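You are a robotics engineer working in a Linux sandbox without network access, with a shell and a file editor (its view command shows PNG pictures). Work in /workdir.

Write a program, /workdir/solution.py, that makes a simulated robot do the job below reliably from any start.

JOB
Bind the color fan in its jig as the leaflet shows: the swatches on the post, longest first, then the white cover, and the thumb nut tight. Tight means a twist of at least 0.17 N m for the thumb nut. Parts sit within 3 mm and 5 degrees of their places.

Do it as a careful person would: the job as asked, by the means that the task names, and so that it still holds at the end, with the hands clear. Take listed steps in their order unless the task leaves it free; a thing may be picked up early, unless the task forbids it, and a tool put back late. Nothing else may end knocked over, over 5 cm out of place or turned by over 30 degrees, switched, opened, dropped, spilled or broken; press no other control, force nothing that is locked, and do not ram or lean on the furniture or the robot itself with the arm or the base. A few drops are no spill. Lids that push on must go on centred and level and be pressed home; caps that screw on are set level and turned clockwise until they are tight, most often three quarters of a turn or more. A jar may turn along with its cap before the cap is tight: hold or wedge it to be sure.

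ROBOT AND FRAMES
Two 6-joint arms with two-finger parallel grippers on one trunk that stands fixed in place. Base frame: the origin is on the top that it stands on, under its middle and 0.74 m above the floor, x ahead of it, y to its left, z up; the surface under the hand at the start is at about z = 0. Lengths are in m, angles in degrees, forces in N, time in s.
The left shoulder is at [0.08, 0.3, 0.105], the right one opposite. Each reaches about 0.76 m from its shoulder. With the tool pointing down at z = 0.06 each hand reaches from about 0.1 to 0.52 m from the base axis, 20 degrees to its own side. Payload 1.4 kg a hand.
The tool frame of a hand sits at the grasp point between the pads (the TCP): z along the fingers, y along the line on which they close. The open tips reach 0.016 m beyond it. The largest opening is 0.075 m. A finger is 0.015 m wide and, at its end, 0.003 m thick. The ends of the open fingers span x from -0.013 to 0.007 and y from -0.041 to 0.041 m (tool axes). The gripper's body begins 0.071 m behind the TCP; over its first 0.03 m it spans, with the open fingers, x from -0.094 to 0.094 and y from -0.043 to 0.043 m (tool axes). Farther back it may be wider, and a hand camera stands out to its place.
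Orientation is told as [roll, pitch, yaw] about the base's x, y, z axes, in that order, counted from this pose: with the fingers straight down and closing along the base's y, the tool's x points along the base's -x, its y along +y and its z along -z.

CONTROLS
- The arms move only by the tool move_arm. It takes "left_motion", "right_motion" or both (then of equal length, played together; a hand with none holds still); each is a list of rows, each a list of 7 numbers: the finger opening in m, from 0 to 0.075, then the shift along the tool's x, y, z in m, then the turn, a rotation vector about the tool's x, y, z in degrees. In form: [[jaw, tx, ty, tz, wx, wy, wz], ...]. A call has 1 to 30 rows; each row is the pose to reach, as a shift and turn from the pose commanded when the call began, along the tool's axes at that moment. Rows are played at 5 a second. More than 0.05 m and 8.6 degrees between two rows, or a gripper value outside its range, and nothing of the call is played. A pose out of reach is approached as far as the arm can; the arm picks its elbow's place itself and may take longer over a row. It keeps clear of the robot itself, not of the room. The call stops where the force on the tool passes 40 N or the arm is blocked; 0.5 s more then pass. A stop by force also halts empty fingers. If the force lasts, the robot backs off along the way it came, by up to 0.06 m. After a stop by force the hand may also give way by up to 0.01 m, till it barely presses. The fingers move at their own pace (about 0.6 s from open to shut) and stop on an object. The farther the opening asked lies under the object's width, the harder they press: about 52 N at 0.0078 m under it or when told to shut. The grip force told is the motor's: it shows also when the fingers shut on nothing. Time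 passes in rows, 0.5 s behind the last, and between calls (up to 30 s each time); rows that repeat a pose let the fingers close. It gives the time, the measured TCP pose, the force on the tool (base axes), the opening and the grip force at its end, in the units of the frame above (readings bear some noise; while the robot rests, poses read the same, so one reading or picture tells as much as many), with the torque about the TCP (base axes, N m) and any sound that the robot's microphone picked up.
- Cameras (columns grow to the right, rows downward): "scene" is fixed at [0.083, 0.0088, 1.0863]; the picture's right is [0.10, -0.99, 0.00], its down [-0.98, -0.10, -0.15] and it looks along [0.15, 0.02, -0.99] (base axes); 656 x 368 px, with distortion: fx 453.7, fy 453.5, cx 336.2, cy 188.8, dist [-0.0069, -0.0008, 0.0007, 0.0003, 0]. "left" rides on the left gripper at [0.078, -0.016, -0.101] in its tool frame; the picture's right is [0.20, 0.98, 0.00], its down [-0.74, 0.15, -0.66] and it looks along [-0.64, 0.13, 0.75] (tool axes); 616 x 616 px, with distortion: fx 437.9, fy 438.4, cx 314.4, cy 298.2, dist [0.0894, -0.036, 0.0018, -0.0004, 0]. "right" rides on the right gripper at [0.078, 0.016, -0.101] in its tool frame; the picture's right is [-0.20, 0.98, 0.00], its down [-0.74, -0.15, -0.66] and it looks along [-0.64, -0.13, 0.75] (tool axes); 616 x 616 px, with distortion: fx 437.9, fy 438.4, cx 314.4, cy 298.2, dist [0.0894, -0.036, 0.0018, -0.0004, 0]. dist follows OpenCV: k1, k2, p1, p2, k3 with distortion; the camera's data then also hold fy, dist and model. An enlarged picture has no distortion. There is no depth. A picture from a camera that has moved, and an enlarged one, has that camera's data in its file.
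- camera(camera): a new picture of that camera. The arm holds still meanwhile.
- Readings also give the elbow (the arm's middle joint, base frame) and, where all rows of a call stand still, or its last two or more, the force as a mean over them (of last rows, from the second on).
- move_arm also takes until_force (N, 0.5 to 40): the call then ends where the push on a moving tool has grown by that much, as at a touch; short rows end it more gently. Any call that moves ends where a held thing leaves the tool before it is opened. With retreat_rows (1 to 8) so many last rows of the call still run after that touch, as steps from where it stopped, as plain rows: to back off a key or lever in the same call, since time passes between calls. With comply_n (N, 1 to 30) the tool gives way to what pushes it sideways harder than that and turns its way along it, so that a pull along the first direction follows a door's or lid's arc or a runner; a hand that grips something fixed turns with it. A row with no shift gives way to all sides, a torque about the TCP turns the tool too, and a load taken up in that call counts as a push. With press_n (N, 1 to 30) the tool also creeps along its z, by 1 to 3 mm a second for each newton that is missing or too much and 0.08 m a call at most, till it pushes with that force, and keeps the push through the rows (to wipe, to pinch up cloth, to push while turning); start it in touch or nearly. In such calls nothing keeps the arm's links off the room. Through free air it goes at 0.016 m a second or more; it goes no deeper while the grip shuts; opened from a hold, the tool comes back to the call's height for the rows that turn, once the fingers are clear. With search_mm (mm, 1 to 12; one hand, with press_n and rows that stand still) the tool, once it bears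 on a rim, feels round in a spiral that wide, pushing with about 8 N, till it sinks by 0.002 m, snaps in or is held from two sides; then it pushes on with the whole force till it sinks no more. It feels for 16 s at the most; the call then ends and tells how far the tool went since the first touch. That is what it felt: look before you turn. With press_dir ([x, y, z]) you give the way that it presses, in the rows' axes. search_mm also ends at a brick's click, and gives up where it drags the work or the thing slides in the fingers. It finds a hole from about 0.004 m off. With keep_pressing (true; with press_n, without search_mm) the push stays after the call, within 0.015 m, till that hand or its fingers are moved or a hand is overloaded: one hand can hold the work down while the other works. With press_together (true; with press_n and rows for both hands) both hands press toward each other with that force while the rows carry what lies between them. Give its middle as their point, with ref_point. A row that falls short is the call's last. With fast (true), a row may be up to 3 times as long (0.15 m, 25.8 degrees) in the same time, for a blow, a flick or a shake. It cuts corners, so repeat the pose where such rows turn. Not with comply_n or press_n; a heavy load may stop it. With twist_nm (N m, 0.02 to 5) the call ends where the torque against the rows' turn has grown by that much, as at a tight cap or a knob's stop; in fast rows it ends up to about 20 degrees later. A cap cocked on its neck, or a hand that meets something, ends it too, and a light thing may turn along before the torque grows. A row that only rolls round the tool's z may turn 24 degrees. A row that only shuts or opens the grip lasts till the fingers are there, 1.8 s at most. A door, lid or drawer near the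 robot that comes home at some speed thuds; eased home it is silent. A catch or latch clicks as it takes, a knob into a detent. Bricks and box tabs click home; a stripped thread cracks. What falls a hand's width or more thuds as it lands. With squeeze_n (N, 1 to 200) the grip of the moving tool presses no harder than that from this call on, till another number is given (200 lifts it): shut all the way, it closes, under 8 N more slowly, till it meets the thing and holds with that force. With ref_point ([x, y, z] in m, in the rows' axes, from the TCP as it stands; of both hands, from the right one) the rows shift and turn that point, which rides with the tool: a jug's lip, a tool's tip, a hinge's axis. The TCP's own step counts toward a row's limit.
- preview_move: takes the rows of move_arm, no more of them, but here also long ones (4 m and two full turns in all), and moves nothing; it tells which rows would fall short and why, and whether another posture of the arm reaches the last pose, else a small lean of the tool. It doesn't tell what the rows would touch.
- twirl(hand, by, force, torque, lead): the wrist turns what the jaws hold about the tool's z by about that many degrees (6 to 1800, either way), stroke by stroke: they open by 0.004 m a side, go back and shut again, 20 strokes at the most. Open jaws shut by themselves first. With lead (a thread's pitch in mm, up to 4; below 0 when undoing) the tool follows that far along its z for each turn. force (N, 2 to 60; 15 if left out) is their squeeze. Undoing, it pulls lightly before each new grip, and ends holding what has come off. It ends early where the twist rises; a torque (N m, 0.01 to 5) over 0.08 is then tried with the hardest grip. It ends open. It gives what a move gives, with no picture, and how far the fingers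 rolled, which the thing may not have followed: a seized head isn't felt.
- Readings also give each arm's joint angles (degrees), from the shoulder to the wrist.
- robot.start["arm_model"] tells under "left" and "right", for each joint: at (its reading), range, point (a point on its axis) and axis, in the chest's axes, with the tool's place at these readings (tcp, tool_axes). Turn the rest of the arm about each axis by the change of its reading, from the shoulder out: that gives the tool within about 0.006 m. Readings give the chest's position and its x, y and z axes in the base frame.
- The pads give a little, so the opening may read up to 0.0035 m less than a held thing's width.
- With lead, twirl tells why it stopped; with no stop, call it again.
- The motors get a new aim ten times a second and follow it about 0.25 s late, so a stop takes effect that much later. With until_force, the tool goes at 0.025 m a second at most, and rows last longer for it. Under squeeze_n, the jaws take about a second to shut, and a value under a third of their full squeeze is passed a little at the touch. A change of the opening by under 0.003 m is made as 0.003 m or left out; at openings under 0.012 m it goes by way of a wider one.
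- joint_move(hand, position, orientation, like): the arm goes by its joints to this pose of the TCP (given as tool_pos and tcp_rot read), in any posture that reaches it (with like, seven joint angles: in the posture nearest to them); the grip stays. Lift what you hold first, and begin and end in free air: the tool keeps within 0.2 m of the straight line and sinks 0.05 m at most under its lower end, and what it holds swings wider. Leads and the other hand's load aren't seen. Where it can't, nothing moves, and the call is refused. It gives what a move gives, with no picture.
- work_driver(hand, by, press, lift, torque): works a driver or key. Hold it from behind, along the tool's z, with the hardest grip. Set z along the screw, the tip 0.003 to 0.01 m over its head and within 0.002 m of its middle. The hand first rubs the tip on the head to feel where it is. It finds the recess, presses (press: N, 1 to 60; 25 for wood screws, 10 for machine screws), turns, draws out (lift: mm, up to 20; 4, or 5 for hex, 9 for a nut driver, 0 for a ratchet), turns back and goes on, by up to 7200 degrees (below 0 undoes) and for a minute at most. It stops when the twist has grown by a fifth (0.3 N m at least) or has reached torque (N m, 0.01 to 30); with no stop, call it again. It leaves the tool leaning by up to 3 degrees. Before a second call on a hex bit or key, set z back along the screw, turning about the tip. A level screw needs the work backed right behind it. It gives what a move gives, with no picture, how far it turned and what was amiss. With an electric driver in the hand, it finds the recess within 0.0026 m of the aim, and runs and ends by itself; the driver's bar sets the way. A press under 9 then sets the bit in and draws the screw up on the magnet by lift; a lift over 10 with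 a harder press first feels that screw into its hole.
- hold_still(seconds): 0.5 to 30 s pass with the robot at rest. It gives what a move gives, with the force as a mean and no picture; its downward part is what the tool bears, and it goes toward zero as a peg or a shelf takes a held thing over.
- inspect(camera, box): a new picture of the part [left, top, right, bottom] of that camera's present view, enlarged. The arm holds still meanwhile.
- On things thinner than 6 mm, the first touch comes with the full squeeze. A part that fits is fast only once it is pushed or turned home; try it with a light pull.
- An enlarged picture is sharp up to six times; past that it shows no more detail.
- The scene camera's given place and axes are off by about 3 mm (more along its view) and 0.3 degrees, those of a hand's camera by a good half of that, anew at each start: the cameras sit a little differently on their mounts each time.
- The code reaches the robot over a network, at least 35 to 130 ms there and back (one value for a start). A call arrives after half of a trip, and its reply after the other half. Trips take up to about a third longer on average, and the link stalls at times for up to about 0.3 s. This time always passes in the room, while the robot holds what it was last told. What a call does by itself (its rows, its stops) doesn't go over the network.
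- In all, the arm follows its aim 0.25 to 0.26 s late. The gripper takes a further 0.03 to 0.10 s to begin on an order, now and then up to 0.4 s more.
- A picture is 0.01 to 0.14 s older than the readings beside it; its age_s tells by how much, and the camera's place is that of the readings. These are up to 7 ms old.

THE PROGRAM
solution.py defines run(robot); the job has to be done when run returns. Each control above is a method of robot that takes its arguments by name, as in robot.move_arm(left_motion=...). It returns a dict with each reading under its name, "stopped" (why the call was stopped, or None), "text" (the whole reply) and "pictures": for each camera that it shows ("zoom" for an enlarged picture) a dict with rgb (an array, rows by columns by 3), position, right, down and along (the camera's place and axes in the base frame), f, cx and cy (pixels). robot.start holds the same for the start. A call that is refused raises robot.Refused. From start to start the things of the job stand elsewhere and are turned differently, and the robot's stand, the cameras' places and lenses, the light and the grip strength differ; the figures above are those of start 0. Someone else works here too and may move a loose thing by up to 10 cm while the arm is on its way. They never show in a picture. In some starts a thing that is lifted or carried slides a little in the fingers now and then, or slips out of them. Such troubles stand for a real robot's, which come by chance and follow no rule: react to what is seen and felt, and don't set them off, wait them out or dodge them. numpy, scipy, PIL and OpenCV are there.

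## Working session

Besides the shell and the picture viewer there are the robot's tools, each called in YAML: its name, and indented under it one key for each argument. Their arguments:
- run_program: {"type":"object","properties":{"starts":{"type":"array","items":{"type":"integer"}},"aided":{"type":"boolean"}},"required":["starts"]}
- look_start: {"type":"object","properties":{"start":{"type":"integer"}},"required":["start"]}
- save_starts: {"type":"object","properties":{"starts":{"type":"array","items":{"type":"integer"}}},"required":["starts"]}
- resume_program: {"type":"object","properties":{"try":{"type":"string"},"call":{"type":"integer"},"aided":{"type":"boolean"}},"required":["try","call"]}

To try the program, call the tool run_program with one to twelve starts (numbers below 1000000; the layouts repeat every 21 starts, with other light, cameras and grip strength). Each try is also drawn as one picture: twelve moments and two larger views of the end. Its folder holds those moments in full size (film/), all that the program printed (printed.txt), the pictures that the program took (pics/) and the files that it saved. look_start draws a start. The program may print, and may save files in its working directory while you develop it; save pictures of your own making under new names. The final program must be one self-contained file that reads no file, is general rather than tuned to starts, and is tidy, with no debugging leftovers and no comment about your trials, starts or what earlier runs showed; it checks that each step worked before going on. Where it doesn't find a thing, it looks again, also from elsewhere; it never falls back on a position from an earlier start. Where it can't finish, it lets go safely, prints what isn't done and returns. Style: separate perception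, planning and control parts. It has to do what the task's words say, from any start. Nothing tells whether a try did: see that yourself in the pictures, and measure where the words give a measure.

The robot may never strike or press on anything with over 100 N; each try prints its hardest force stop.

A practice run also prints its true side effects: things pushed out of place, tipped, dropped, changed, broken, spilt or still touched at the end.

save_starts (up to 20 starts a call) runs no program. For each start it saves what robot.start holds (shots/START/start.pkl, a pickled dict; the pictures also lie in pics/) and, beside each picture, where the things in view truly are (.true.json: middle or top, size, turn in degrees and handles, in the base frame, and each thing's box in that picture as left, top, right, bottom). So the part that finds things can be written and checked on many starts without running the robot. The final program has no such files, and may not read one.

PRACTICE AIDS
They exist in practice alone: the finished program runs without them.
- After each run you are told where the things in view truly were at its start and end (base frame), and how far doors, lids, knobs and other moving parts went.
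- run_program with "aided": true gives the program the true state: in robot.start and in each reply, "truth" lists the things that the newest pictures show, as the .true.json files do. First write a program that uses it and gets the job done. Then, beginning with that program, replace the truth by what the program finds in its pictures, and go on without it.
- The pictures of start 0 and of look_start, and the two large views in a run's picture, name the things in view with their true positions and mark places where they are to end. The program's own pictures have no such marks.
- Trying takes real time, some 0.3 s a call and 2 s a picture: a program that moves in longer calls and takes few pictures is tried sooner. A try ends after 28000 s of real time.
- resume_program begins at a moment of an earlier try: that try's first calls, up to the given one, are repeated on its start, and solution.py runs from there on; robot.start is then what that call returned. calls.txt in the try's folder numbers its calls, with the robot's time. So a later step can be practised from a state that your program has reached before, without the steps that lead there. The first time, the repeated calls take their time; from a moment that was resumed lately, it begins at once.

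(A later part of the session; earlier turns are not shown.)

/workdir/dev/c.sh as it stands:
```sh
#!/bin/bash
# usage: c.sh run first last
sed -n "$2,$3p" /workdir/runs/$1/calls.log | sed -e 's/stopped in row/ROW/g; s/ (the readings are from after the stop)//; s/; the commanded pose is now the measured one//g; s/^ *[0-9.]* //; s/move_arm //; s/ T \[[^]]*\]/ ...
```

run_program:
  starts: [5,14,7,10,13,17,21,22,24,40,23,25]

```text
start 5: the program ran to its end; ended at 617 s after 431 calls; force stops 0; side effects: none; picture: runs/026_start5/film.png
truly, at the start (base frame, m): red swatch middle [0.549, -0.39, 0.014], turned -75.0 degrees; orange swatch middle [0.21, 0.087, 0.014], turned -17.0 degrees; yellow swatch middle [0.17, -0.043, 0.014], turned -17.0 degrees; green swatch middle [0.615, -0.372, 0.014], turned -75.0 degrees; blue swatch middle [0.19, 0.022, 0.014], turned -17.0 degrees; fan front cover middle [0.484, -0.407, 0.014], turned -75.0 degrees; thumb nut middle [0.709, -0.21, 0.008], turned 130.0 degrees; fan leaflet middle [0.558, 0.007, 0.133], turned -41.0 degrees; drying rest middle [0.19, 0.022, 0.006], turned -17.0 degrees; drying rest middle [0.549, -0.39, 0.006], turned -75.0 degrees; fan back cover middle [0.402, -0.164, 0.028], turned -45.0 degrees
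truly, at the end (base frame, m): red swatch middle [0.396, -0.158, 0.016], turned -45.0 degrees; orange swatch middle [0.392, -0.153, 0.02], turned -45.0 degrees; yellow swatch middle [0.387, -0.149, 0.024], turned -45.0 degrees; green swatch middle [0.382, -0.143, 0.028], turned -45.0 degrees; blue swatch middle [0.377, -0.139, 0.032], turned -45.0 degrees; fan front cover middle [0.372, -0.134, 0.036], turned -45.0 degrees; thumb nut middle [0.349, -0.11, 0.045], turned 43.0 degrees
 SEATED True thumb nut [ -0.53   0.47  -0.42 |  0.21 -0.25 -0.12] p129 0.95 br 18/18 ho 23/24 si 62/66 t=608
The fan is bound and its nut is tight.
real time 3479

start 14: the program ran to its end; ended at 554 s after 377 calls; force stops 0; side effects: none; picture: runs/026_start14/film.png
truly, at the start (base frame, m): red swatch middle [0.349, -0.381, 0.014], turned -108.0 degrees; orange swatch middle [0.414, 0.091, 0.014], turned -120.0 degrees; yellow swatch middle [0.297, 0.159, 0.014], turned -120.0 degrees; green swatch middle [0.413, -0.402, 0.014], turned -108.0 degrees; blue swatch middle [0.355, 0.125, 0.014], turned -120.0 degrees; fan front cover middle [0.284, -0.36, 0.014], turned -108.0 degrees; thumb nut middle [0.165, -0.204, 0.008], turned -27.0 degrees; drying rest middle [0.349, -0.381, 0.006], turned -108.0 degrees; drying rest middle [0.355, 0.125, 0.006], turned -120.0 degrees; fan back cover middle [0.318, -0.1, 0.028], turned -90.0 degrees; fan leaflet middle [0.608, -0.126, 0.133], turned -93.0 degrees
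truly, at the end (base frame, m): red swatch middle [0.318, -0.093, 0.016], turned -90.0 degrees; orange swatch middle [0.318, -0.086, 0.02], turned -90.0 degrees; yellow swatch middle [0.318, -0.079, 0.024], turned -90.0 degrees; green swatch middle [0.318, -0.072, 0.028], turned -90.0 degrees; blue swatch middle [0.318, -0.065, 0.032], turned -90.0 degrees; fan front cover middle [0.318, -0.058, 0.036], turned -90.0 degrees; thumb nut middle [0.318, -0.025, 0.045], turned 88.0 degrees; drying rest middle [0.349, -0.381, 0.006], turned -108.0 degrees
 SEATED True thumb nut [ -0.36  -0.15  -0.36 | -0.07 -0.12 -0.04] p116 0.91 br 19/19 ho 18/24 si 50/53 t=545
The fan is bound and its nut is tight.
real time 3367

start 7: the program ran to its end; ended at 568 s after 376 calls; force stops 0; side effects: none; picture: runs/026_start7/film.png
truly, at the start (base frame, m): red swatch middle [0.371, -0.387, 0.014], turned -115.0 degrees; orange swatch middle [0.374, 0.151, 0.014], turned -115.0 degrees; yellow swatch middle [0.25, 0.208, 0.014], turned -115.0 degrees; green swatch middle [0.433, -0.416, 0.014], turned -115.0 degrees; blue swatch middle [0.312, 0.18, 0.014], turned -115.0 degrees; fan front cover middle [0.31, -0.358, 0.014], turned -115.0 degrees; thumb nut middle [0.236, 0.029, 0.008], turned 109.0 degrees; drying rest middle [0.371, -0.387, 0.006], turned -115.0 degrees; drying rest middle [0.312, 0.18, 0.006], turned -115.0 degrees; fan back cover middle [0.318, -0.1, 0.028], turned -90.0 degrees; fan leaflet middle [0.574, -0.023, 0.133], turned -80.0 degrees
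truly, at the end (base frame, m): red swatch middle [0.318, -0.093, 0.016], turned -90.0 degrees; orange swatch middle [0.318, -0.086, 0.02], turned -90.0 degrees; yellow swatch middle [0.318, -0.079, 0.024], turned -90.0 degrees; green swatch middle [0.318, -0.072, 0.028], turned -90.0 degrees; blue swatch middle [0.318, -0.065, 0.032], turned -90.0 degrees; fan front cover middle [0.318, -0.058, 0.036], turned -90.0 degrees; thumb nut middle [0.318, -0.025, 0.045], turned -138.0 degrees; drying rest middle [0.371, -0.387, 0.006], turned -115.0 degrees; drying rest middle [0.313, 0.179, 0.006], turned -115.0 degrees
 SEATED True thumb nut [ -0.45   0.10  -0.94 |  0.47 -0.43  0.03] p113 0.94 br 19/19 ho 21/24 si 63/66 t=558
The fan is bound and its nut is tight.
real time 3032

start 10: the program ran to its end; ended at 486 s after 358 calls; force stops 0; side effects: none; picture: runs/026_start10/film.png
truly, at the start (base frame, m): red swatch middle [0.395, -0.403, 0.014], turned -116.0 degrees; orange swatch middle [0.407, 0.09, 0.014], turned -115.0 degrees; yellow swatch middle [0.284, 0.149, 0.014], turned -115.0 degrees; green swatch middle [0.457, -0.433, 0.014], turned -116.0 degrees; blue swatch middle [0.345, 0.12, 0.014], turned -115.0 degrees; fan front cover middle [0.334, -0.374, 0.014], turned -116.0 degrees; thumb nut middle [0.157, 0.034, 0.008], turned 174.0 degrees; drying rest middle [0.395, -0.403, 0.006], turned -116.0 degrees; fan back cover middle [0.318, -0.15, 0.028], turned -90.0 degrees; drying rest middle [0.345, 0.12, 0.006], turned -115.0 degrees; fan leaflet middle [0.604, -0.069, 0.133], turned -83.0 degrees
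truly, at the end (base frame, m): red swatch middle [0.318, -0.142, 0.016], turned -90.0 degrees; orange swatch middle [0.318, -0.136, 0.02], turned -90.0 degrees; yellow swatch middle [0.318, -0.128, 0.024], turned -90.0 degrees; green swatch middle [0.318, -0.121, 0.028], turned -90.0 degrees; blue swatch middle [0.318, -0.114, 0.032], turned -90.0 degrees; fan front cover middle [0.318, -0.107, 0.036], turned -90.0 degrees; thumb nut middle [0.318, -0.075, 0.045], turned -142.0 degrees; drying rest middle [0.395, -0.403, 0.006], turned -116.0 degrees; fan back cover middle [0.318, -0.15, 0.028], turned -90.0 degrees
 SEATED True thumb nut [ -0.50   0.33  -0.56 |  0.19 -0.46  0.30] p115 0.93 br 19/19 ho 20/24 si 62/66 t=477
The fan is bound and its nut is tight.
real time 3002

start 13: the program ran to its end; ended at 604 s after 393 calls; force stops 0; side effects: none; picture: runs/026_start13/film.png
truly, at the start (base frame, m): red swatch middle [0.337, -0.355, 0.014], turned -103.0 degrees; orange swatch middle [0.344, 0.159, 0.014], turned -99.0 degrees; yellow swatch middle [0.209, 0.179, 0.014], turned -99.0 degrees; green swatch middle [0.404, -0.37, 0.014], turned -103.0 degrees; blue swatch middle [0.277, 0.169, 0.014], turned -99.0 degrees; fan front cover middle [0.271, -0.34, 0.014], turned -103.0 degrees; thumb nut middle [0.423, -0.241, 0.008], turned -114.0 degrees; drying rest middle [0.337, -0.355, 0.006], turned -103.0 degrees; drying rest middle [0.277, 0.169, 0.006], turned -99.0 degrees; fan back cover middle [0.318, -0.1, 0.028], turned -90.0 degrees; fan leaflet middle [0.602, -0.148, 0.133], turned -77.0 degrees
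truly, at the end (base frame, m): red swatch middle [0.318, -0.093, 0.016], turned -90.0 degrees; orange swatch middle [0.318, -0.086, 0.02], turned -90.0 degrees; yellow swatch middle [0.318, -0.079, 0.024], turned -90.0 degrees; green swatch middle [0.318, -0.072, 0.028], turned -90.0 degrees; blue swatch middle [0.318, -0.065, 0.032], turned -90.0 degrees; fan front cover middle [0.318, -0.058, 0.036], turned -90.0 degrees; thumb nut middle [0.318, -0.025, 0.045], turned 1.0 degrees; drying rest middle [0.337, -0.355, 0.006], turned -103.0 degrees; drying rest middle [0.279, 0.169, 0.006], turned -99.0 degrees; fan back cover middle [0.318, -0.1, 0.028], turned -90.0 degrees
 SEATED True thumb nut [ -0.32   0.28  -0.98 | -0.17 -0.44 -0.12] p117 0.94 br 18/18 ho 20/24 si 63/66 t=594
The fan is bound and its nut is tight.
real time 3298

start 17: the program ran to its end; ended at 707 s after 459 calls; force stops 0; side effects: none; picture: runs/026_start17/film.png
truly, at the start (base frame, m): red swatch middle [0.323, -0.363, 0.014], turned -84.0 degrees; orange swatch middle [0.465, 0.118, 0.014], turned -123.0 degrees; yellow swatch middle [0.35, 0.191, 0.014], turned -123.0 degrees; green swatch middle [0.39, -0.355, 0.014], turned -84.0 degrees; blue swatch middle [0.407, 0.154, 0.014], turned -123.0 degrees; fan front cover middle [0.255, -0.37, 0.014], turned -84.0 degrees; thumb nut middle [0.393, -0.246, 0.008], turned -73.0 degrees; drying rest middle [0.323, -0.363, 0.006], turned -84.0 degrees; drying rest middle [0.407, 0.154, 0.006], turned -123.0 degrees; fan leaflet middle [0.571, -0.214, 0.133], turned -82.0 degrees; fan back cover middle [0.318, -0.1, 0.028], turned -90.0 degrees
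truly, at the end (base frame, m): red swatch middle [0.318, -0.093, 0.016], turned -90.0 degrees; orange swatch middle [0.318, -0.086, 0.02], turned -90.0 degrees; yellow swatch middle [0.318, -0.079, 0.024], turned -90.0 degrees; green swatch middle [0.319, -0.072, 0.028], turned -90.0 degrees; blue swatch middle [0.319, -0.065, 0.031], turned -90.0 degrees; fan front cover middle [0.318, -0.058, 0.035], turned -90.0 degrees; thumb nut middle [0.319, -0.026, 0.045], turned -95.0 degrees; drying rest middle [0.323, -0.363, 0.006], turned -84.0 degrees
Trouble: the thumb nut is not seen in the fingers.
Not done: thumb nut.
real time 3652

start 21: the program ran to its end; ended at 547 s after 367 calls; force stops 0; side effects: none; picture: runs/026_start21/film.png
truly, at the start (base frame, m): red swatch middle [0.441, -0.379, 0.014], turned -95.0 degrees; orange swatch middle [0.342, 0.127, 0.014], turned -81.0 degrees; yellow swatch middle [0.207, 0.106, 0.014], turned -81.0 degrees; green swatch middle [0.509, -0.385, 0.014], turned -95.0 degrees; blue swatch middle [0.274, 0.116, 0.014], turned -81.0 degrees; fan front cover middle [0.374, -0.373, 0.014], turned -95.0 degrees; thumb nut middle [0.456, -0.057, 0.008], turned 171.0 degrees; drying rest middle [0.441, -0.379, 0.006], turned -95.0 degrees; fan back cover middle [0.318, -0.1, 0.028], turned -90.0 degrees; drying rest middle [0.274, 0.116, 0.006], turned -81.0 degrees; fan leaflet middle [0.602, -0.032, 0.133], turned -93.0 degrees
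truly, at the end (base frame, m): red swatch middle [0.318, -0.094, 0.016], turned -90.0 degrees; orange swatch middle [0.318, -0.087, 0.02], turned -90.0 degrees; yellow swatch middle [0.318, -0.08, 0.024], turned -90.0 degrees; green swatch middle [0.318, -0.073, 0.028], turned -90.0 degrees; blue swatch middle [0.318, -0.066, 0.032], turned -90.0 degrees; fan front cover middle [0.318, -0.059, 0.036], turned -90.0 degrees; thumb nut middle [0.318, -0.025, 0.045], turned -3.0 degrees; drying rest middle [0.442, -0.379, 0.006], turned -95.0 degrees; drying rest middle [0.274, 0.116, 0.006], turned -81.0 degrees
 SEATED True thumb nut [  0.26   0.43  -0.46 | -0.03 -0.28  0.02] p114 0.93 br 19/19 ho 18/24 si 64/66 t=537
The fan is bound and its nut is tight.
real time 3127

start 22: the program ran to its end; ended at 556 s after 370 calls; force stops 0; side effects: none; picture: runs/026_start22/film.png
truly, at the start (base frame, m): red swatch middle [0.301, -0.375, 0.014], turned -92.0 degrees; orange swatch middle [0.438, 0.213, 0.014], turned -60.0 degrees; yellow swatch middle [0.321, 0.144, 0.014], turned -60.0 degrees; green swatch middle [0.369, -0.377, 0.014], turned -92.0 degrees; blue swatch middle [0.38, 0.178, 0.014], turned -60.0 degrees; fan front cover middle [0.233, -0.373, 0.014], turned -92.0 degrees; thumb nut middle [0.132, -0.003, 0.008], turned -165.0 degrees; drying rest middle [0.38, 0.178, 0.006], turned -60.0 degrees; drying rest middle [0.301, -0.375, 0.006], turned -92.0 degrees; fan leaflet middle [0.585, -0.186, 0.133], turned -103.0 degrees; fan back cover middle [0.318, -0.1, 0.028], turned -90.0 degrees
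truly, at the end (base frame, m): red swatch middle [0.318, -0.093, 0.016], turned -90.0 degrees; orange swatch middle [0.318, -0.086, 0.02], turned -90.0 degrees; yellow swatch middle [0.318, -0.079, 0.024], turned -90.0 degrees; green swatch middle [0.318, -0.072, 0.028], turned -90.0 degrees; blue swatch middle [0.318, -0.065, 0.032], turned -90.0 degrees; fan front cover middle [0.318, -0.058, 0.036], turned -90.0 degrees; thumb nut middle [0.318, -0.025, 0.045], turned -127.0 degrees; drying rest middle [0.301, -0.375, 0.006], turned -92.0 degrees
 SEATED True thumb nut [ -0.09   0.30  -0.49 | -0.02 -0.32  0.15] p110 0.94 br 19/19 ho 22/24 si 62/66 t=546
The fan is bound and its nut is tight.
real time 3235

start 24: the program ran to its end; ended at 566 s after 387 calls; force stops 0; side effects: none; picture: runs/026_start24/film.png
truly, at the start (base frame, m): red swatch middle [0.368, -0.379, 0.014], turned -115.0 degrees; orange swatch middle [0.288, 0.171, 0.014], turned -82.0 degrees; yellow swatch middle [0.153, 0.152, 0.014], turned -82.0 degrees; green swatch middle [0.43, -0.408, 0.014], turned -115.0 degrees; blue swatch middle [0.221, 0.162, 0.014], turned -82.0 degrees; fan front cover middle [0.307, -0.35, 0.014], turned -115.0 degrees; thumb nut middle [0.117, -0.472, 0.008], turned -3.0 degrees; drying rest middle [0.368, -0.379, 0.006], turned -115.0 degrees; drying rest middle [0.221, 0.162, 0.006], turned -82.0 degrees; fan back cover middle [0.268, -0.1, 0.028], turned -90.0 degrees; fan leaflet middle [0.548, 0.012, 0.133], turned -77.0 degrees
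truly, at the end (base frame, m): red swatch middle [0.268, -0.094, 0.016], turned -90.0 degrees; orange swatch middle [0.268, -0.087, 0.02], turned -90.0 degrees; yellow swatch middle [0.268, -0.08, 0.024], turned -90.0 degrees; green swatch middle [0.268, -0.073, 0.028], turned -90.0 degrees; blue swatch middle [0.268, -0.066, 0.032], turned -90.0 degrees; fan front cover middle [0.268, -0.059, 0.036], turned -89.0 degrees; thumb nut middle [0.268, -0.025, 0.045], turned -137.0 degrees; drying rest middle [0.368, -0.379, 0.006], turned -115.0 degrees; drying rest middle [0.221, 0.162, 0.006], turned -82.0 degrees
 SEATED True thumb nut [  0.02  -0.56  -1.15 |  0.46 -0.32  0.04] p120 0.91 br 19/19 ho 18/24 si 62/66 t=556
The fan is bound and its nut is tight.
real time 3227

start 40: the program ran to its end; ended at 541 s after 389 calls; force stops 0; side effects: none; picture: runs/026_start40/film.png
truly, at the start (base frame, m): red swatch middle [0.342, -0.428, 0.014], turned -71.0 degrees; orange swatch middle [0.311, 0.122, 0.014], turned -96.0 degrees; yellow swatch middle [0.176, 0.136, 0.014], turned -96.0 degrees; green swatch middle [0.406, -0.406, 0.014], turned -71.0 degrees; blue swatch middle [0.244, 0.129, 0.014], turned -96.0 degrees; fan front cover middle [0.277, -0.449, 0.014], turned -71.0 degrees; thumb nut middle [0.25, -0.157, 0.008], turned -53.0 degrees; drying rest middle [0.342, -0.428, 0.006], turned -71.0 degrees; fan back cover middle [0.318, -0.15, 0.028], turned -90.0 degrees; drying rest middle [0.244, 0.129, 0.006], turned -96.0 degrees; fan leaflet middle [0.589, -0.076, 0.133], turned -76.0 degrees
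truly, at the end (base frame, m): red swatch middle [0.318, -0.143, 0.016], turned -90.0 degrees; orange swatch middle [0.318, -0.136, 0.02], turned -90.0 degrees; yellow swatch middle [0.318, -0.129, 0.024], turned -90.0 degrees; green swatch middle [0.318, -0.122, 0.028], turned -90.0 degrees; blue swatch middle [0.318, -0.115, 0.032], turned -90.0 degrees; fan front cover middle [0.318, -0.108, 0.036], turned -90.0 degrees; thumb nut middle [0.318, -0.075, 0.045], turned 50.0 degrees; drying rest middle [0.342, -0.428, 0.006], turned -71.0 degrees; drying rest middle [0.244, 0.129, 0.006], turned -96.0 degrees
 SEATED True thumb nut [ -0.72   0.20  -1.16 |  0.21 -0.54 -0.05] p124 0.92 br 19/19 ho 17/24 si 64/66 t=532
The fan is bound and its nut is tight.
real time 3223

start 23: the program ran to its end; ended at 592 s after 403 calls; force stops 0; side effects: none; picture: runs/026_start23/film.png
truly, at the start (base frame, m): red swatch middle [0.224, -0.334, 0.014], turned -111.0 degrees; orange swatch middle [0.313, 0.153, 0.014], turned -94.0 degrees; yellow swatch middle [0.178, 0.162, 0.014], turned -94.0 degrees; green swatch middle [0.288, -0.358, 0.014], turned -111.0 degrees; blue swatch middle [0.245, 0.158, 0.014], turned -94.0 degrees; fan front cover middle [0.161, -0.31, 0.014], turned -111.0 degrees; thumb nut middle [0.459, -0.017, 0.008], turned 5.0 degrees; drying rest middle [0.224, -0.334, 0.006], turned -111.0 degrees; drying rest middle [0.245, 0.158, 0.006], turned -94.0 degrees; fan back cover middle [0.318, -0.1, 0.028], turned -90.0 degrees; fan leaflet middle [0.616, -0.053, 0.133], turned -98.0 degrees
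truly, at the end (base frame, m): red swatch middle [0.318, -0.093, 0.016], turned -90.0 degrees; orange swatch middle [0.318, -0.086, 0.02], turned -90.0 degrees; yellow swatch middle [0.318, -0.079, 0.024], turned -90.0 degrees; green swatch middle [0.318, -0.072, 0.028], turned -90.0 degrees; blue swatch middle [0.318, -0.065, 0.032], turned -90.0 degrees; fan front cover middle [0.318, -0.058, 0.036], turned -90.0 degrees; thumb nut middle [0.318, -0.025, 0.045], turned -175.0 degrees; drying rest middle [0.224, -0.334, 0.006], turned -111.0 degrees; drying rest middle [0.245, 0.158, 0.006], turned -94.0 degrees
 SEATED True thumb nut [ -0.46   0.29  -0.53 |  0.07 -0.26 -0.03] p125 0.95 br 18/18 ho 22/24 si 63/66 t=582
The fan is bound and its nut is tight.
real time 3380

start 25: the program ran to its end; ended at 576 s after 417 calls; force stops 0; side effects: none; picture: runs/026_start25/film.png
truly, at the start (base frame, m): red swatch middle [0.296, -0.379, 0.014], turned -92.0 degrees; orange swatch middle [0.219, 0.166, 0.014], turned -60.0 degrees; yellow swatch middle [0.101, 0.099, 0.014], turned -60.0 degrees; green swatch middle [0.364, -0.382, 0.014], turned -92.0 degrees; blue swatch middle [0.16, 0.132, 0.014], turned -60.0 degrees; fan front cover middle [0.228, -0.377, 0.014], turned -92.0 degrees; thumb nut middle [0.115, -0.146, 0.008], turned -82.0 degrees; drying rest middle [0.296, -0.379, 0.006], turned -92.0 degrees; fan back cover middle [0.268, -0.1, 0.028], turned -90.0 degrees; fan leaflet middle [0.562, -0.035, 0.133], turned -103.0 degrees; drying rest middle [0.16, 0.132, 0.006], turned -60.0 degrees
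truly, at the end (base frame, m): red swatch middle [0.268, -0.093, 0.016], turned -90.0 degrees; orange swatch middle [0.268, -0.086, 0.02], turned -90.0 degrees; yellow swatch middle [0.268, -0.079, 0.024], turned -90.0 degrees; green swatch middle [0.268, -0.072, 0.028], turned -90.0 degrees; blue swatch middle [0.268, -0.065, 0.032], turned -90.0 degrees; fan front cover middle [0.268, -0.058, 0.036], turned -90.0 degrees; thumb nut middle [0.268, -0.025, 0.045], turned -56.0 degrees; drying rest middle [0.296, -0.379, 0.006], turned -92.0 degrees; drying rest middle [0.16, 0.132, 0.006], turned -60.0 degrees
 SEATED True thumb nut [  0.01   0.24  -0.86 |  0.17 -0.04 -0.16] p130 0.86 br 18/18 ho 12/24 si 63/66 t=566
The fan is bound and its nut is tight.
real time 3178
```

```bash
cd /workdir
for d in runs/026_*; do echo "$d: $(grep -c dabbed $d/log.txt) dabs, $(grep -c wriggled $d/log.txt) wr; after TIGHTEN $(sed -n '/TIGHTEN/,$p' $d/log.txt | grep -c dabbed); $(grep STRAIN $d/log.txt | awk '{printf "%s ",$3}') $(grep '^Trouble' $d/log.txt | sort | uniq -c | tr '\n' ';' | tr -s ' ')"; done; sed -n '/PLAN thumb/,$p' runs/026_start17/log.txt | grep -v "^ follow\|^   !" | cut -c1-215 | head -60
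```

```text
runs/026_start10: 9 dabs, 2 wr; after TIGHTEN 0; 0.26  
runs/026_start13: 13 dabs, 8 wr; after TIGHTEN 0; 0.34   1 Trouble: the yellow swatch has to be taken in another way.;
runs/026_start14: 14 dabs, 9 wr; after TIGHTEN 1; 0.33   1 Trouble: the thumb nut has to be taken in another way.;
runs/026_start17: 17 dabs, 12 wr; after TIGHTEN 1;   1 Trouble: the fingers missed the thumb nut.; 6 Trouble: the thumb nut is not seen in the fingers.; 4 Trouble: the thumb nut is not where it was a moment ago.; 1 Trouble: the thumb nut is not where it was seen.;
runs/026_start21: 11 dabs, 3 wr; after TIGHTEN 0; 0.36  
runs/026_start22: 10 dabs, 8 wr; after TIGHTEN 0; 0.35  
runs/026_start23: 11 dabs, 6 wr; after TIGHTEN 1; 0.36  
runs/026_start24: 12 dabs, 5 wr; after TIGHTEN 0; 0.27   1 Trouble: the blue swatch has to be taken in another way.;
runs/026_start25: 7 dabs, 1 wr; after TIGHTEN 0; 0.38   1 Trouble: stopped in row 5 (right hand): the held thing left the tool; the commanded pose is now the measured one.; 1 Trouble: the thumb nut is not where it was a moment ago.; 1 Trouble: the thumb nut is not where it was seen.; 1 Trouble: the yellow swatch lies badly in the fingers.;
runs/026_start40: 6 dabs, 4 wr; after TIGHTEN 0; 0.34   1 Trouble: stopped in row 4 (left hand): the held thing left the tool; the commanded pose is now the measured one.;
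runs/026_start5: 13 dabs, 11 wr; after TIGHTEN 1; 0.35   1 Trouble: stopped in row 5 (right hand): the held thing left the tool; the commanded pose is now the measured one.; 1 Trouble: the yellow swatch has to be taken in another way.;
runs/026_start7: 4 dabs, 2 wr; after TIGHTEN 0; 0.34   1 Trouble: the orange swatch is not where it was seen.;
#217 PLAN thumb nut right x0 h0 p-0 r0 d-3.9 
 locate p64 (393 -249 -1.6 y0.4 l1.2) 0.95 br 17/17 ho 24/24 si 61/66
 gripped z -0.6
Trouble: the thumb nut is not seen in the fingers.
#231 PLAN thumb nut right x0 h-120 p-0 r0 d-3.9 
 locate p69 (397 -215 -4.5 y-0.2 l1.0) 0.80 br 19/19 ho 4/24 si 64/66
 locate p70 (396 -215 -4.0 y-1.4 l0.9) 0.84 br 14/14 ho 10/24 si 63/66
 gripped z -2.0
 held [  0.42  -0.16  21.22 depth -5.0 p78 0.84 br 15/15 ho 12/24 si 34/34
 #256 post [ -1.77   1.05  67.07 |  0.70  1.14 -135.15] lag [0. 0. 0.] held [ 0.4 -0.2 21.2] jig [ 0.3 -0.7  2.5] | p79 0.81 br 14/14 ho 11/24 si 33/34 | p79 1.00 en 38/38 pi 16/16 si 60/60
 #258 post [ -0.04  -0.32  59.10 |  0.37  0.13 -135.18] lag [ 0.4 -0.3  2.2] held [ 0.4 -0.2 21.2] jig [ 0.7 -0.   2.6] | p80 0.81 br 14/14 ho 10/24 si 34/34 | p80 1.00 en 37/37 pi 16/16 si 60/60
 #260 post [  0.58  -0.59  49.81 |  0.37  0.09 -134.75] lag [-0.1 -0.6  1.9] held [ 0.4 -0.2 21.2] jig [0.4 0.1 2.6] | p81 0.81 br 14/14 ho 10/24 si 34/34 | p81 1.00 en 38/38 pi 16/16 si 61/61
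 #261 nudged [  0.19   0.24  39.87 | -0.26 -0.04 -134.94] lag [ 0.5 -0.7  1.8]
TIGHTEN at 261 [  0.19   0.24  39.87 | -0.26 -0.04 -134.94] lag [ 0.5 -0.7  1.8]
 #263 post [  0.14   0.31  39.73 | -0.21 -0.02 -134.94] lag [ 0.5 -0.8  1.9] held [ 0.4 -0.2 21.2] jig [0.5 0.1 2.7] | p82 0.72 br 14/14 ho 4/24 si 34/34 | p82 1.00 en 42/42 pi 16/16 si 60/60
 #268 screw 180 met False free [0.01]
 gripped z 32.4
 held [ -0.03   0.03  21.12 depth -5.1 p89 0.79 br 15/15 ho 9/24 si 32/32
 #281 post [  0.40  -0.64  33.34 |  0.59  0.17 -134.65] lag [ 3.9 -1.9 10.3] held [-0.   0.  21.1] jig [-0.8 -1.   1.9] | p89 0.79 br 15/15 ho 9/24 si 32/32 | p88 1.00 en 49/49 pi 16/16 si 57/57
 #286 screw 180 met False free [0.08]
 gripped z 32.7
 #298 post [ -1.09   1.06  32.96 |  0.45 -0.80 -134.44] lag [-1.3 -5.1 18.8] held [-0.1  0.  21.3] jig [-0.1 -0.2  1.7] | p95 0.67 br 13/13 ho 4/24 si 29/32 | p95 1.00 en 47/47 pi 16/16 si 57/57
 #303 screw 180 met False free [0.11]
Trouble: the thumb nut is not where it was a moment ago.
#308 PLAN thumb nut left x0 h0 p15 r0 d-3.9 (320 60 0.0 y-90.0 l0.0)
 locate p98 (318 -26 34.7 y-90.0 l1.0) 0.66 br 10/21 ho 2/24 si 61/66
Trouble: the fingers missed the thumb nut.
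#324 PLAN thumb nut left x0 h-130 p15 r0 d-3.9 (320 60 0.0 y-90.0 l0.0)
 locate p102 (318 -25 34.3 y-89.9 l0.4) 0.73 br 21/21 ho 1/24 si 59/66
 gripped z 33.3
 held [  3.42  -0.06  18.73 depth -2.1 p107 0.68 br 13/13 ho 6/24 si 29/34
 #336 post [  0.69  -2.16  37.17 |  3.06 -1.62 129.00] lag [-1.8 -0.9  1.4] held [ 3.4 -0.1 18.7] jig [-2.1  2.8  0.5] | p107 0.68 br 13/13 ho 6/24 si 29/34 | p106 0.88 en 37/37 pi 7/16 po 1/1 si 23/23
TIGHTEN at 336 [  0.69  -2.16  37.17 |  3.06 -1.62 129.00] lag [-1.8 -0.9  1.4]
Trouble: the thumb nut is not seen in the fingers.
#341 PLAN thumb nut left x0 h-60 p15 r0 d-3.9 (320 60 0.0 y-90.0 l0.0)
 locate p109 (318 -26 34.6 y-89.5 l0.4) 0.74 br 20/21 ho 3/24 si 59/66
Trouble: the thumb nut is not where it was a moment ago.
#352 PLAN thumb nut right x0 h160 p15 r0 d-3.9 (320 60 0.0 y-90.0 l0.0)
 locate p113 (316 -24 35.3 y0.0 l1.1) 0.70 br 11/20 ho 6/24 si 60/66
Trouble: the thumb nut is not where it was a moment ago.
#365 PLAN thumb nut right x0 h-60 p15 r0 d-3.9 (320 60 0.0 y-90.0 l0.0)
 locate p117 (318 -27 35.2 y-90.6 l0.6) 0.76 br 21/21 ho 4/24 si 59/66
Trouble: the thumb nut is not where it was a moment ago.
#375 PLAN thumb nut left x0 h50 p15 r0 d-3.9 (320 60 0.0 y-90.0 l0.0)
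 locate p121 None
Trouble: the thumb nut is not where it was seen.
#379 PLAN thumb nut right x0 h120 p15 r0 d-3.9 (320 60 0.0 y-90.0 l0.0)
 locate p122 (315 -27 35.8 y-90.2 l2.2) 0.74 br 22/22 ho 2/24 si 59/66
 gripped z 35.5
Trouble: the thumb nut is not seen in the fingers.
#402 PLAN thumb nut right x0 h-160 p15 r0 d-3.9 (320 60 0.0 y-90.0 l0.0)
 locate p130 (318 -26 35.6 y-89.6 l1.0) 0.74 br 20/21 ho 4/24 si 58/66
 gripped z 38.4
Trouble: the thumb nut is not seen in the fingers.
#416 PLAN thumb nut left x0 h-90 p15 r0 d-3.9 (320 60 0.0 y-90.0 l0.0)
 locate p135 (321 -25 34.4 y-89.3 l0.5) 0.72 br 22/22 ho 1/24 si 58/66
 gripped z 34.4
 held [  3.86  -0.01  18.82 depth -2.2 p140 0.67 br 14/14 ho 6/24 si 29/35
 #429 post [ -0.19  -0.52  36.35 |  2.76 -1.55 89.61] lag [ 1.4 -0.1  4. ] held [ 3.9 -0.  18.8] jig [-0.6  2.2  1. ] | p140 0.67 br 14/14 ho 6/24 si 29/35 | p139 1.00 en 67/67 pi 16/16 po 3/3 si 19/19
TIGHTEN at 429 [ -0.19  -0.52  36.35 |  2.76 -1.55 89.61] lag [ 1.4 -0.1  4. ]
```

```bash
cd /workdir; dev/c.sh 026_start17 222 232 230; python dev/v.py 026_start17 67r 68r 69r 78r 89r 102r
```

```text
222 camera {'camera': 'right'}
223 351.2 r 7x jaw 41 [0.7, 1.4, 18.1] [0.2, 0.8, 0.1]  -> [391.3, -245.2, 26.4] [1.5, 2.2, -0.5] F [-4.3, -0.4, -0.7] q [7.5, 28.4, 92.0, 61.5, 88.3, 8.0] 40.8 0.1  
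224 camera {'camera': 'right'}
225 352.6 r 3x jaw 41 [-1.4, -0.2, 7.4] [0.1, -0.1, -0.3]  -> [394.5, -244.7, 20.0] [1.5, 1.8, -0.5] F [-0.1, 0.6, 0.6] q [7.5, 29.1, 92.4, 60.0, 88.3, 8.0] 40.8 0.0  
226 camera {'camera': 'right'}
227 354.2 r 3x jaw 0 [0.0, 0.0, 0.0] [0.0, 0.0, 0.0]  -> [393.1, -244.9, 17.3] [1.5, 1.8, -0.5] F [2.2, 0.1, 0.3] q [7.5, 29.1, 93.1, 59.4, 88.2, 8.0] 23.2 55.3  
228 355.8 r 5x jaw 0 [0.1, 0.9, -16.2] [-0.3, -0.4, 0.3]  -> [392.5, -244.4, 29.9] [1.5, 2.3, -0.5] F [-3.6, -0.9, -1.7] q [7.6, 28.6, 91.0, 62.5, 88.2, 8.0] 23.2 55.1  
229 357.6 r 6x jaw 0 [1.8, 1.3, -57.9] [-0.0, -0.0, 0.1]  -> [393.3, -244.8, 88.0] [1.6, 2.3, -0.6] F [0.0, -0.2, -2.0] q [7.4, 26.5, 80.6, 74.9, 88.1, 8.0] 13.8 0.1  
230 camera {'camera': 'right'}
231 359.5 r 3x jaw 50 [0.0, 0.0, 0.0] [0.0, 0.0, 0.0]  -> [392.4, -244.4, 90.6] [1.7, 2.1, -0.8] F [-0.7, 0.3, -0.5] q [7.4, 26.1, 80.6, 75.1, 88.0, 8.2] 50.2 0.0  
232 360.8 r 3x jaw 41 [0.0, 0.0, 0.0] [0.0, 0.0, 0.0]  -> [393.0, -244.3, 90.5] [1.9, 2.0, -0.8] F [1.5, -0.1, 0.5] q [7.4, 26.1, 80.7, 74.9, 87.8, 8.2] 41.0 0.1  
```

View /workdir/m.png

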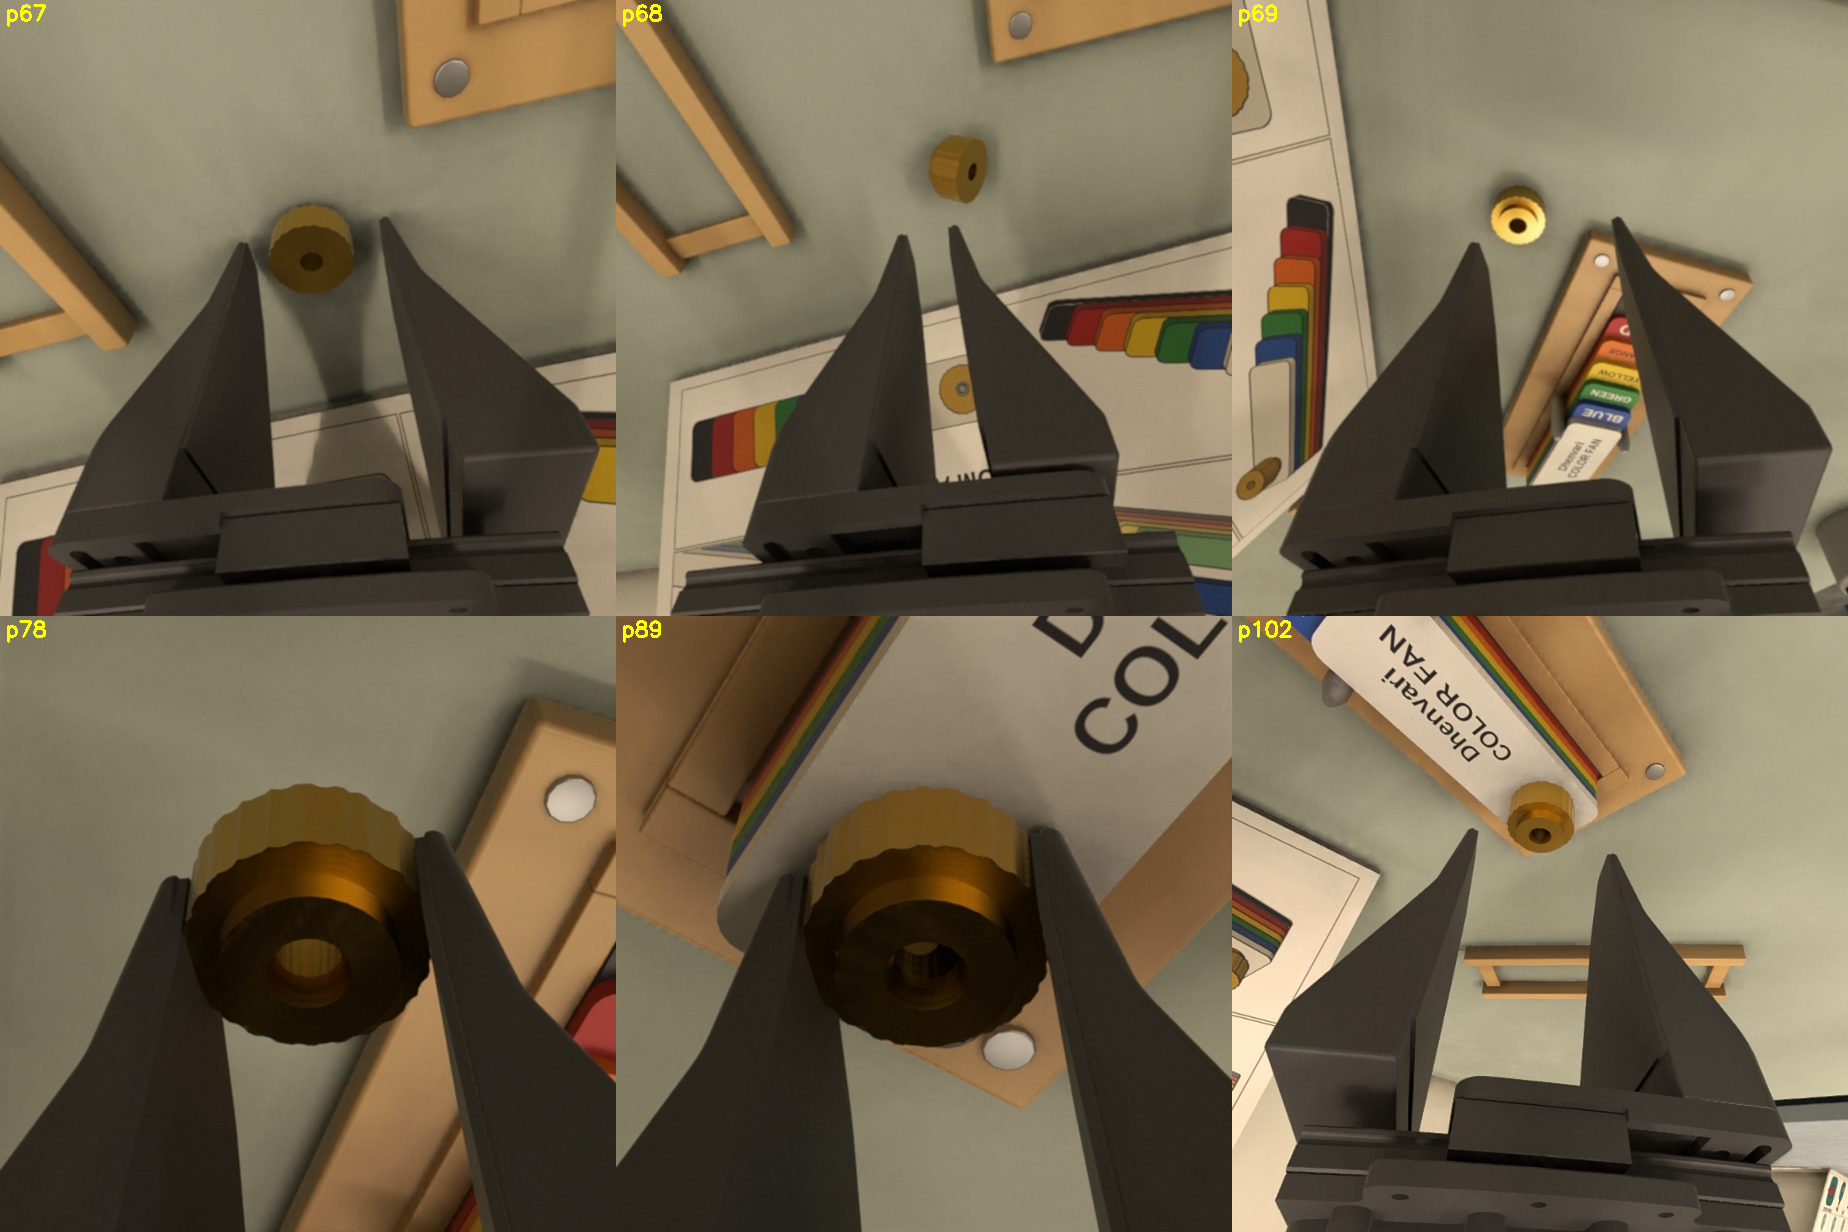

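```bash
cd /workdir
for s in 25 40 5 7; do echo "== $s"; grep -B3 -A4 "^Trouble" runs/026_start$s/log.txt | grep -v "^   !" | cut -c1-150; done | head -75
```

```text
== 25
 follow (75 147 12.2 y-60.5 l0.2) tips [41.4 -0.2 -1.6] p25 0.94 en 30/42 ho 24/24 si 138/138
 held [ 40.48   0.15  13.50 depth 2.7 p27 1.00 ho 24/24 si 37/37
 #94 post [  1.61  -0.93  71.72 |  1.30 -3.17  0.33] lag [0. 0. 0.] held [40.5  0.1 13.5] jig [-0.   1.   1.6] | p28 0.97 en 34/37 ho 23/24 si 71/71 |
Trouble: the yellow swatch lies badly in the fingers.
#101 PLAN yellow swatch left x15 h0 p10 r0 d-0.0 
 locate p29 (261 62 0.1 y0.0 l0.1) 0.98 en 38/42 ho 24/24 si 137/138
 follow (262 62 0.3 y0.2 l0.1) tips [14.   0.2 26. ] p30 0.99 en 41/42 ho 24/24 si 137/138
 follow (261 62 0.2 y0.2 l0.1) tips [14.6  0.5  9.5] p31 0.99 br 1/1 en 41/42 ho 24/24 si 136/138
--
 follow (111 -144 1.1 y0.0 l0.6) tips [-0.3  1.1 11.6] p79 0.96 br 19/19 ho 24/24 si 62/66
 follow (111 -144 1.3 y0.0 l0.8) tips [-0.4  0.   5. ] p80 0.97 br 19/19 ho 24/24 si 63/66
 gripped z 0.1
Trouble: stopped in row 5 (right hand): the held thing left the tool; the commanded pose is now the measured one.
#243 PLAN thumb nut right x0 h0 p-0 r0 d-3.9 
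 locate p81 (110 -147 1.9 y30.7 l1.1) 0.94 br 17/17 ho 24/24 si 60/66
Trouble: the thumb nut is not where it was a moment ago.
#250 PLAN thumb nut right x0 h30 p-0 r0 d-3.9 
 locate p83 None
Trouble: the thumb nut is not where it was seen.
overview 7 pics jig (264 -25 0.0 y-90.0 l0.0) leaflet (468 -15 0.0 y-12.6 l0.0) brass(176 -208 0.0 y0.0 l0.0)
#260 PLAN thumb nut right x0 h-80 p-0 r0 d-3.9 
 locate p84 (177 -207 0.2 y-0.7 l0.2) 0.97 br 16/16 ho 24/24 si 63/66
 follow (177 -206 0.1 y-0.0 l0.2) tips [-1.5 -1.  26.3] p85 0.91 br 19/19 ho 17/24 si 63/66
== 40
 follow (310 185 11.8 y-95.6 l0.4) tips [12.7  1.6 22.4] p13 1.00 en 42/42 ho 24/24 si 152/152
 follow (310 184 11.7 y-95.6 l0.4) tips [15.3  1.   6.7] p14 1.00 br 12/12 en 42/42 ho 24/24 si 152/152
 follow (309 185 11.8 y-95.6 l0.3) tips [14.9 -0.2 -1.9] p15 1.00 br 14/14 en 42/42 ho 24/24 si 152/152
Trouble: stopped in row 4 (left hand): the held thing left the tool; the commanded pose is now the measured one.
#65 PLAN orange swatch right x50 h-180 p20 r0 d-0.0 
 locate p16 (309 185 14.8 y-96.6 l0.7) 1.00 en 21/21 ho 24/24 si 126/126
 follow (308 186 12.2 y-96.5 l0.4) tips [49.9  1.1 24.6] p17 1.00 en 21/21 ho 24/24 si 128/128
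 follow (309 186 12.4 y-96.7 l0.6) tips [49.6 -0.2  8.7] p18 1.00 en 21/21 ho 24/24 si 136/136
== 5
 SEATED True orange swatch [ -0.55   0.37   0.24 | -0.17 -0.09 -0.09] p22 0.94 en 39/42 ho 16/24 si 149/152 t=87
#79 PLAN yellow swatch right x40 h-180 p-0 r0 d2.5 
 locate p23 (113 -22 14.4 y-16.7 l0.6) 1.00 en 21/21 si 108/108
Trouble: the yellow swatch has to be taken in another way.
#82 PLAN yellow swatch right x45 h-180 p10 r0 d2.5 
 locate p24 (113 -22 13.9 y-16.7 l0.8) 1.00 en 21/21 ho 24/24 si 117/117
 follow (113 -24 13.1 y-16.8 l0.5) tips [43.9  2.3 21.1] p25 0.98 en 21/21 ho 21/24 si 120/120
 follow (114 -25 13.1 y-17.1 l0.8) tips [42.7  2.   5.4] p26 0.99 en 21/21 ho 22/24 si 124/124
--
 follow (707 -205 0.5 y0.0 l0.7) tips [-0.9 -2.   9.8] p79 0.98 br 23/23 ho 24/24 si 68/70
 follow (707 -206 0.7 y0.1 l1.0) tips [-0.  -0.9  6.6] p80 0.95 br 24/24 ho 20/24 si 68/70
 gripped z -0.6
Trouble: stopped in row 5 (right hand): the held thing left the tool; the commanded pose is now the measured one.
#257 PLAN thumb nut right x0 h10 p45 r0 d-3.9 (320 -210 0.0 y-33.2 l0.0)
 locate p81 (710 -206 -0.4 y26.8 l0.6) 0.95 br 20/23 ho 24/24 si 64/67
 follow (710 -205 -0.1 y26.8 l0.4) tips [-0.2 -4.1 35.8] p82 0.97 br 21/23 ho 24/24 si 70/71
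 follow (709 -205 0.4 y26.8 l0.6) tips [ 0.5 -1.1 11.6] p83 0.99 br 23/23 ho 24/24 si 70/71
== 7
#51 PLAN orange swatch left x15 h0 p10 r0 d2.5 
 calibrated left p14 1.00 en 93/93 pi 27/27 po 27/27 si 145/145 [  4.91  -5.45   0.04 | -3.40 -1.62  1.38]
 locate p15 None
Trouble: the orange swatch is not where it was seen.
overview 5 pics jig (319 -20 0.0 y-89.0 l0.0) leaflet (487 -36 0.0 y9.8 l0.0) green(460 -370 12.0 y-115.0 l0.0) blue(332 218 12.0 y-114.0 l0.0) white(
#66 PLAN orange swatch left x15 h0 p10 r0 d2.5 
 locate p16 (397 215 10.8 y-113.6 l1.1) 0.99 en 40/42 ho 24/24 si 152/152
 follow (397 214 11.6 y-113.7 l0.6) tips [11.3  1.1 23.4] p17 0.99 en 40/42 ho 24/24 si 152/152
```

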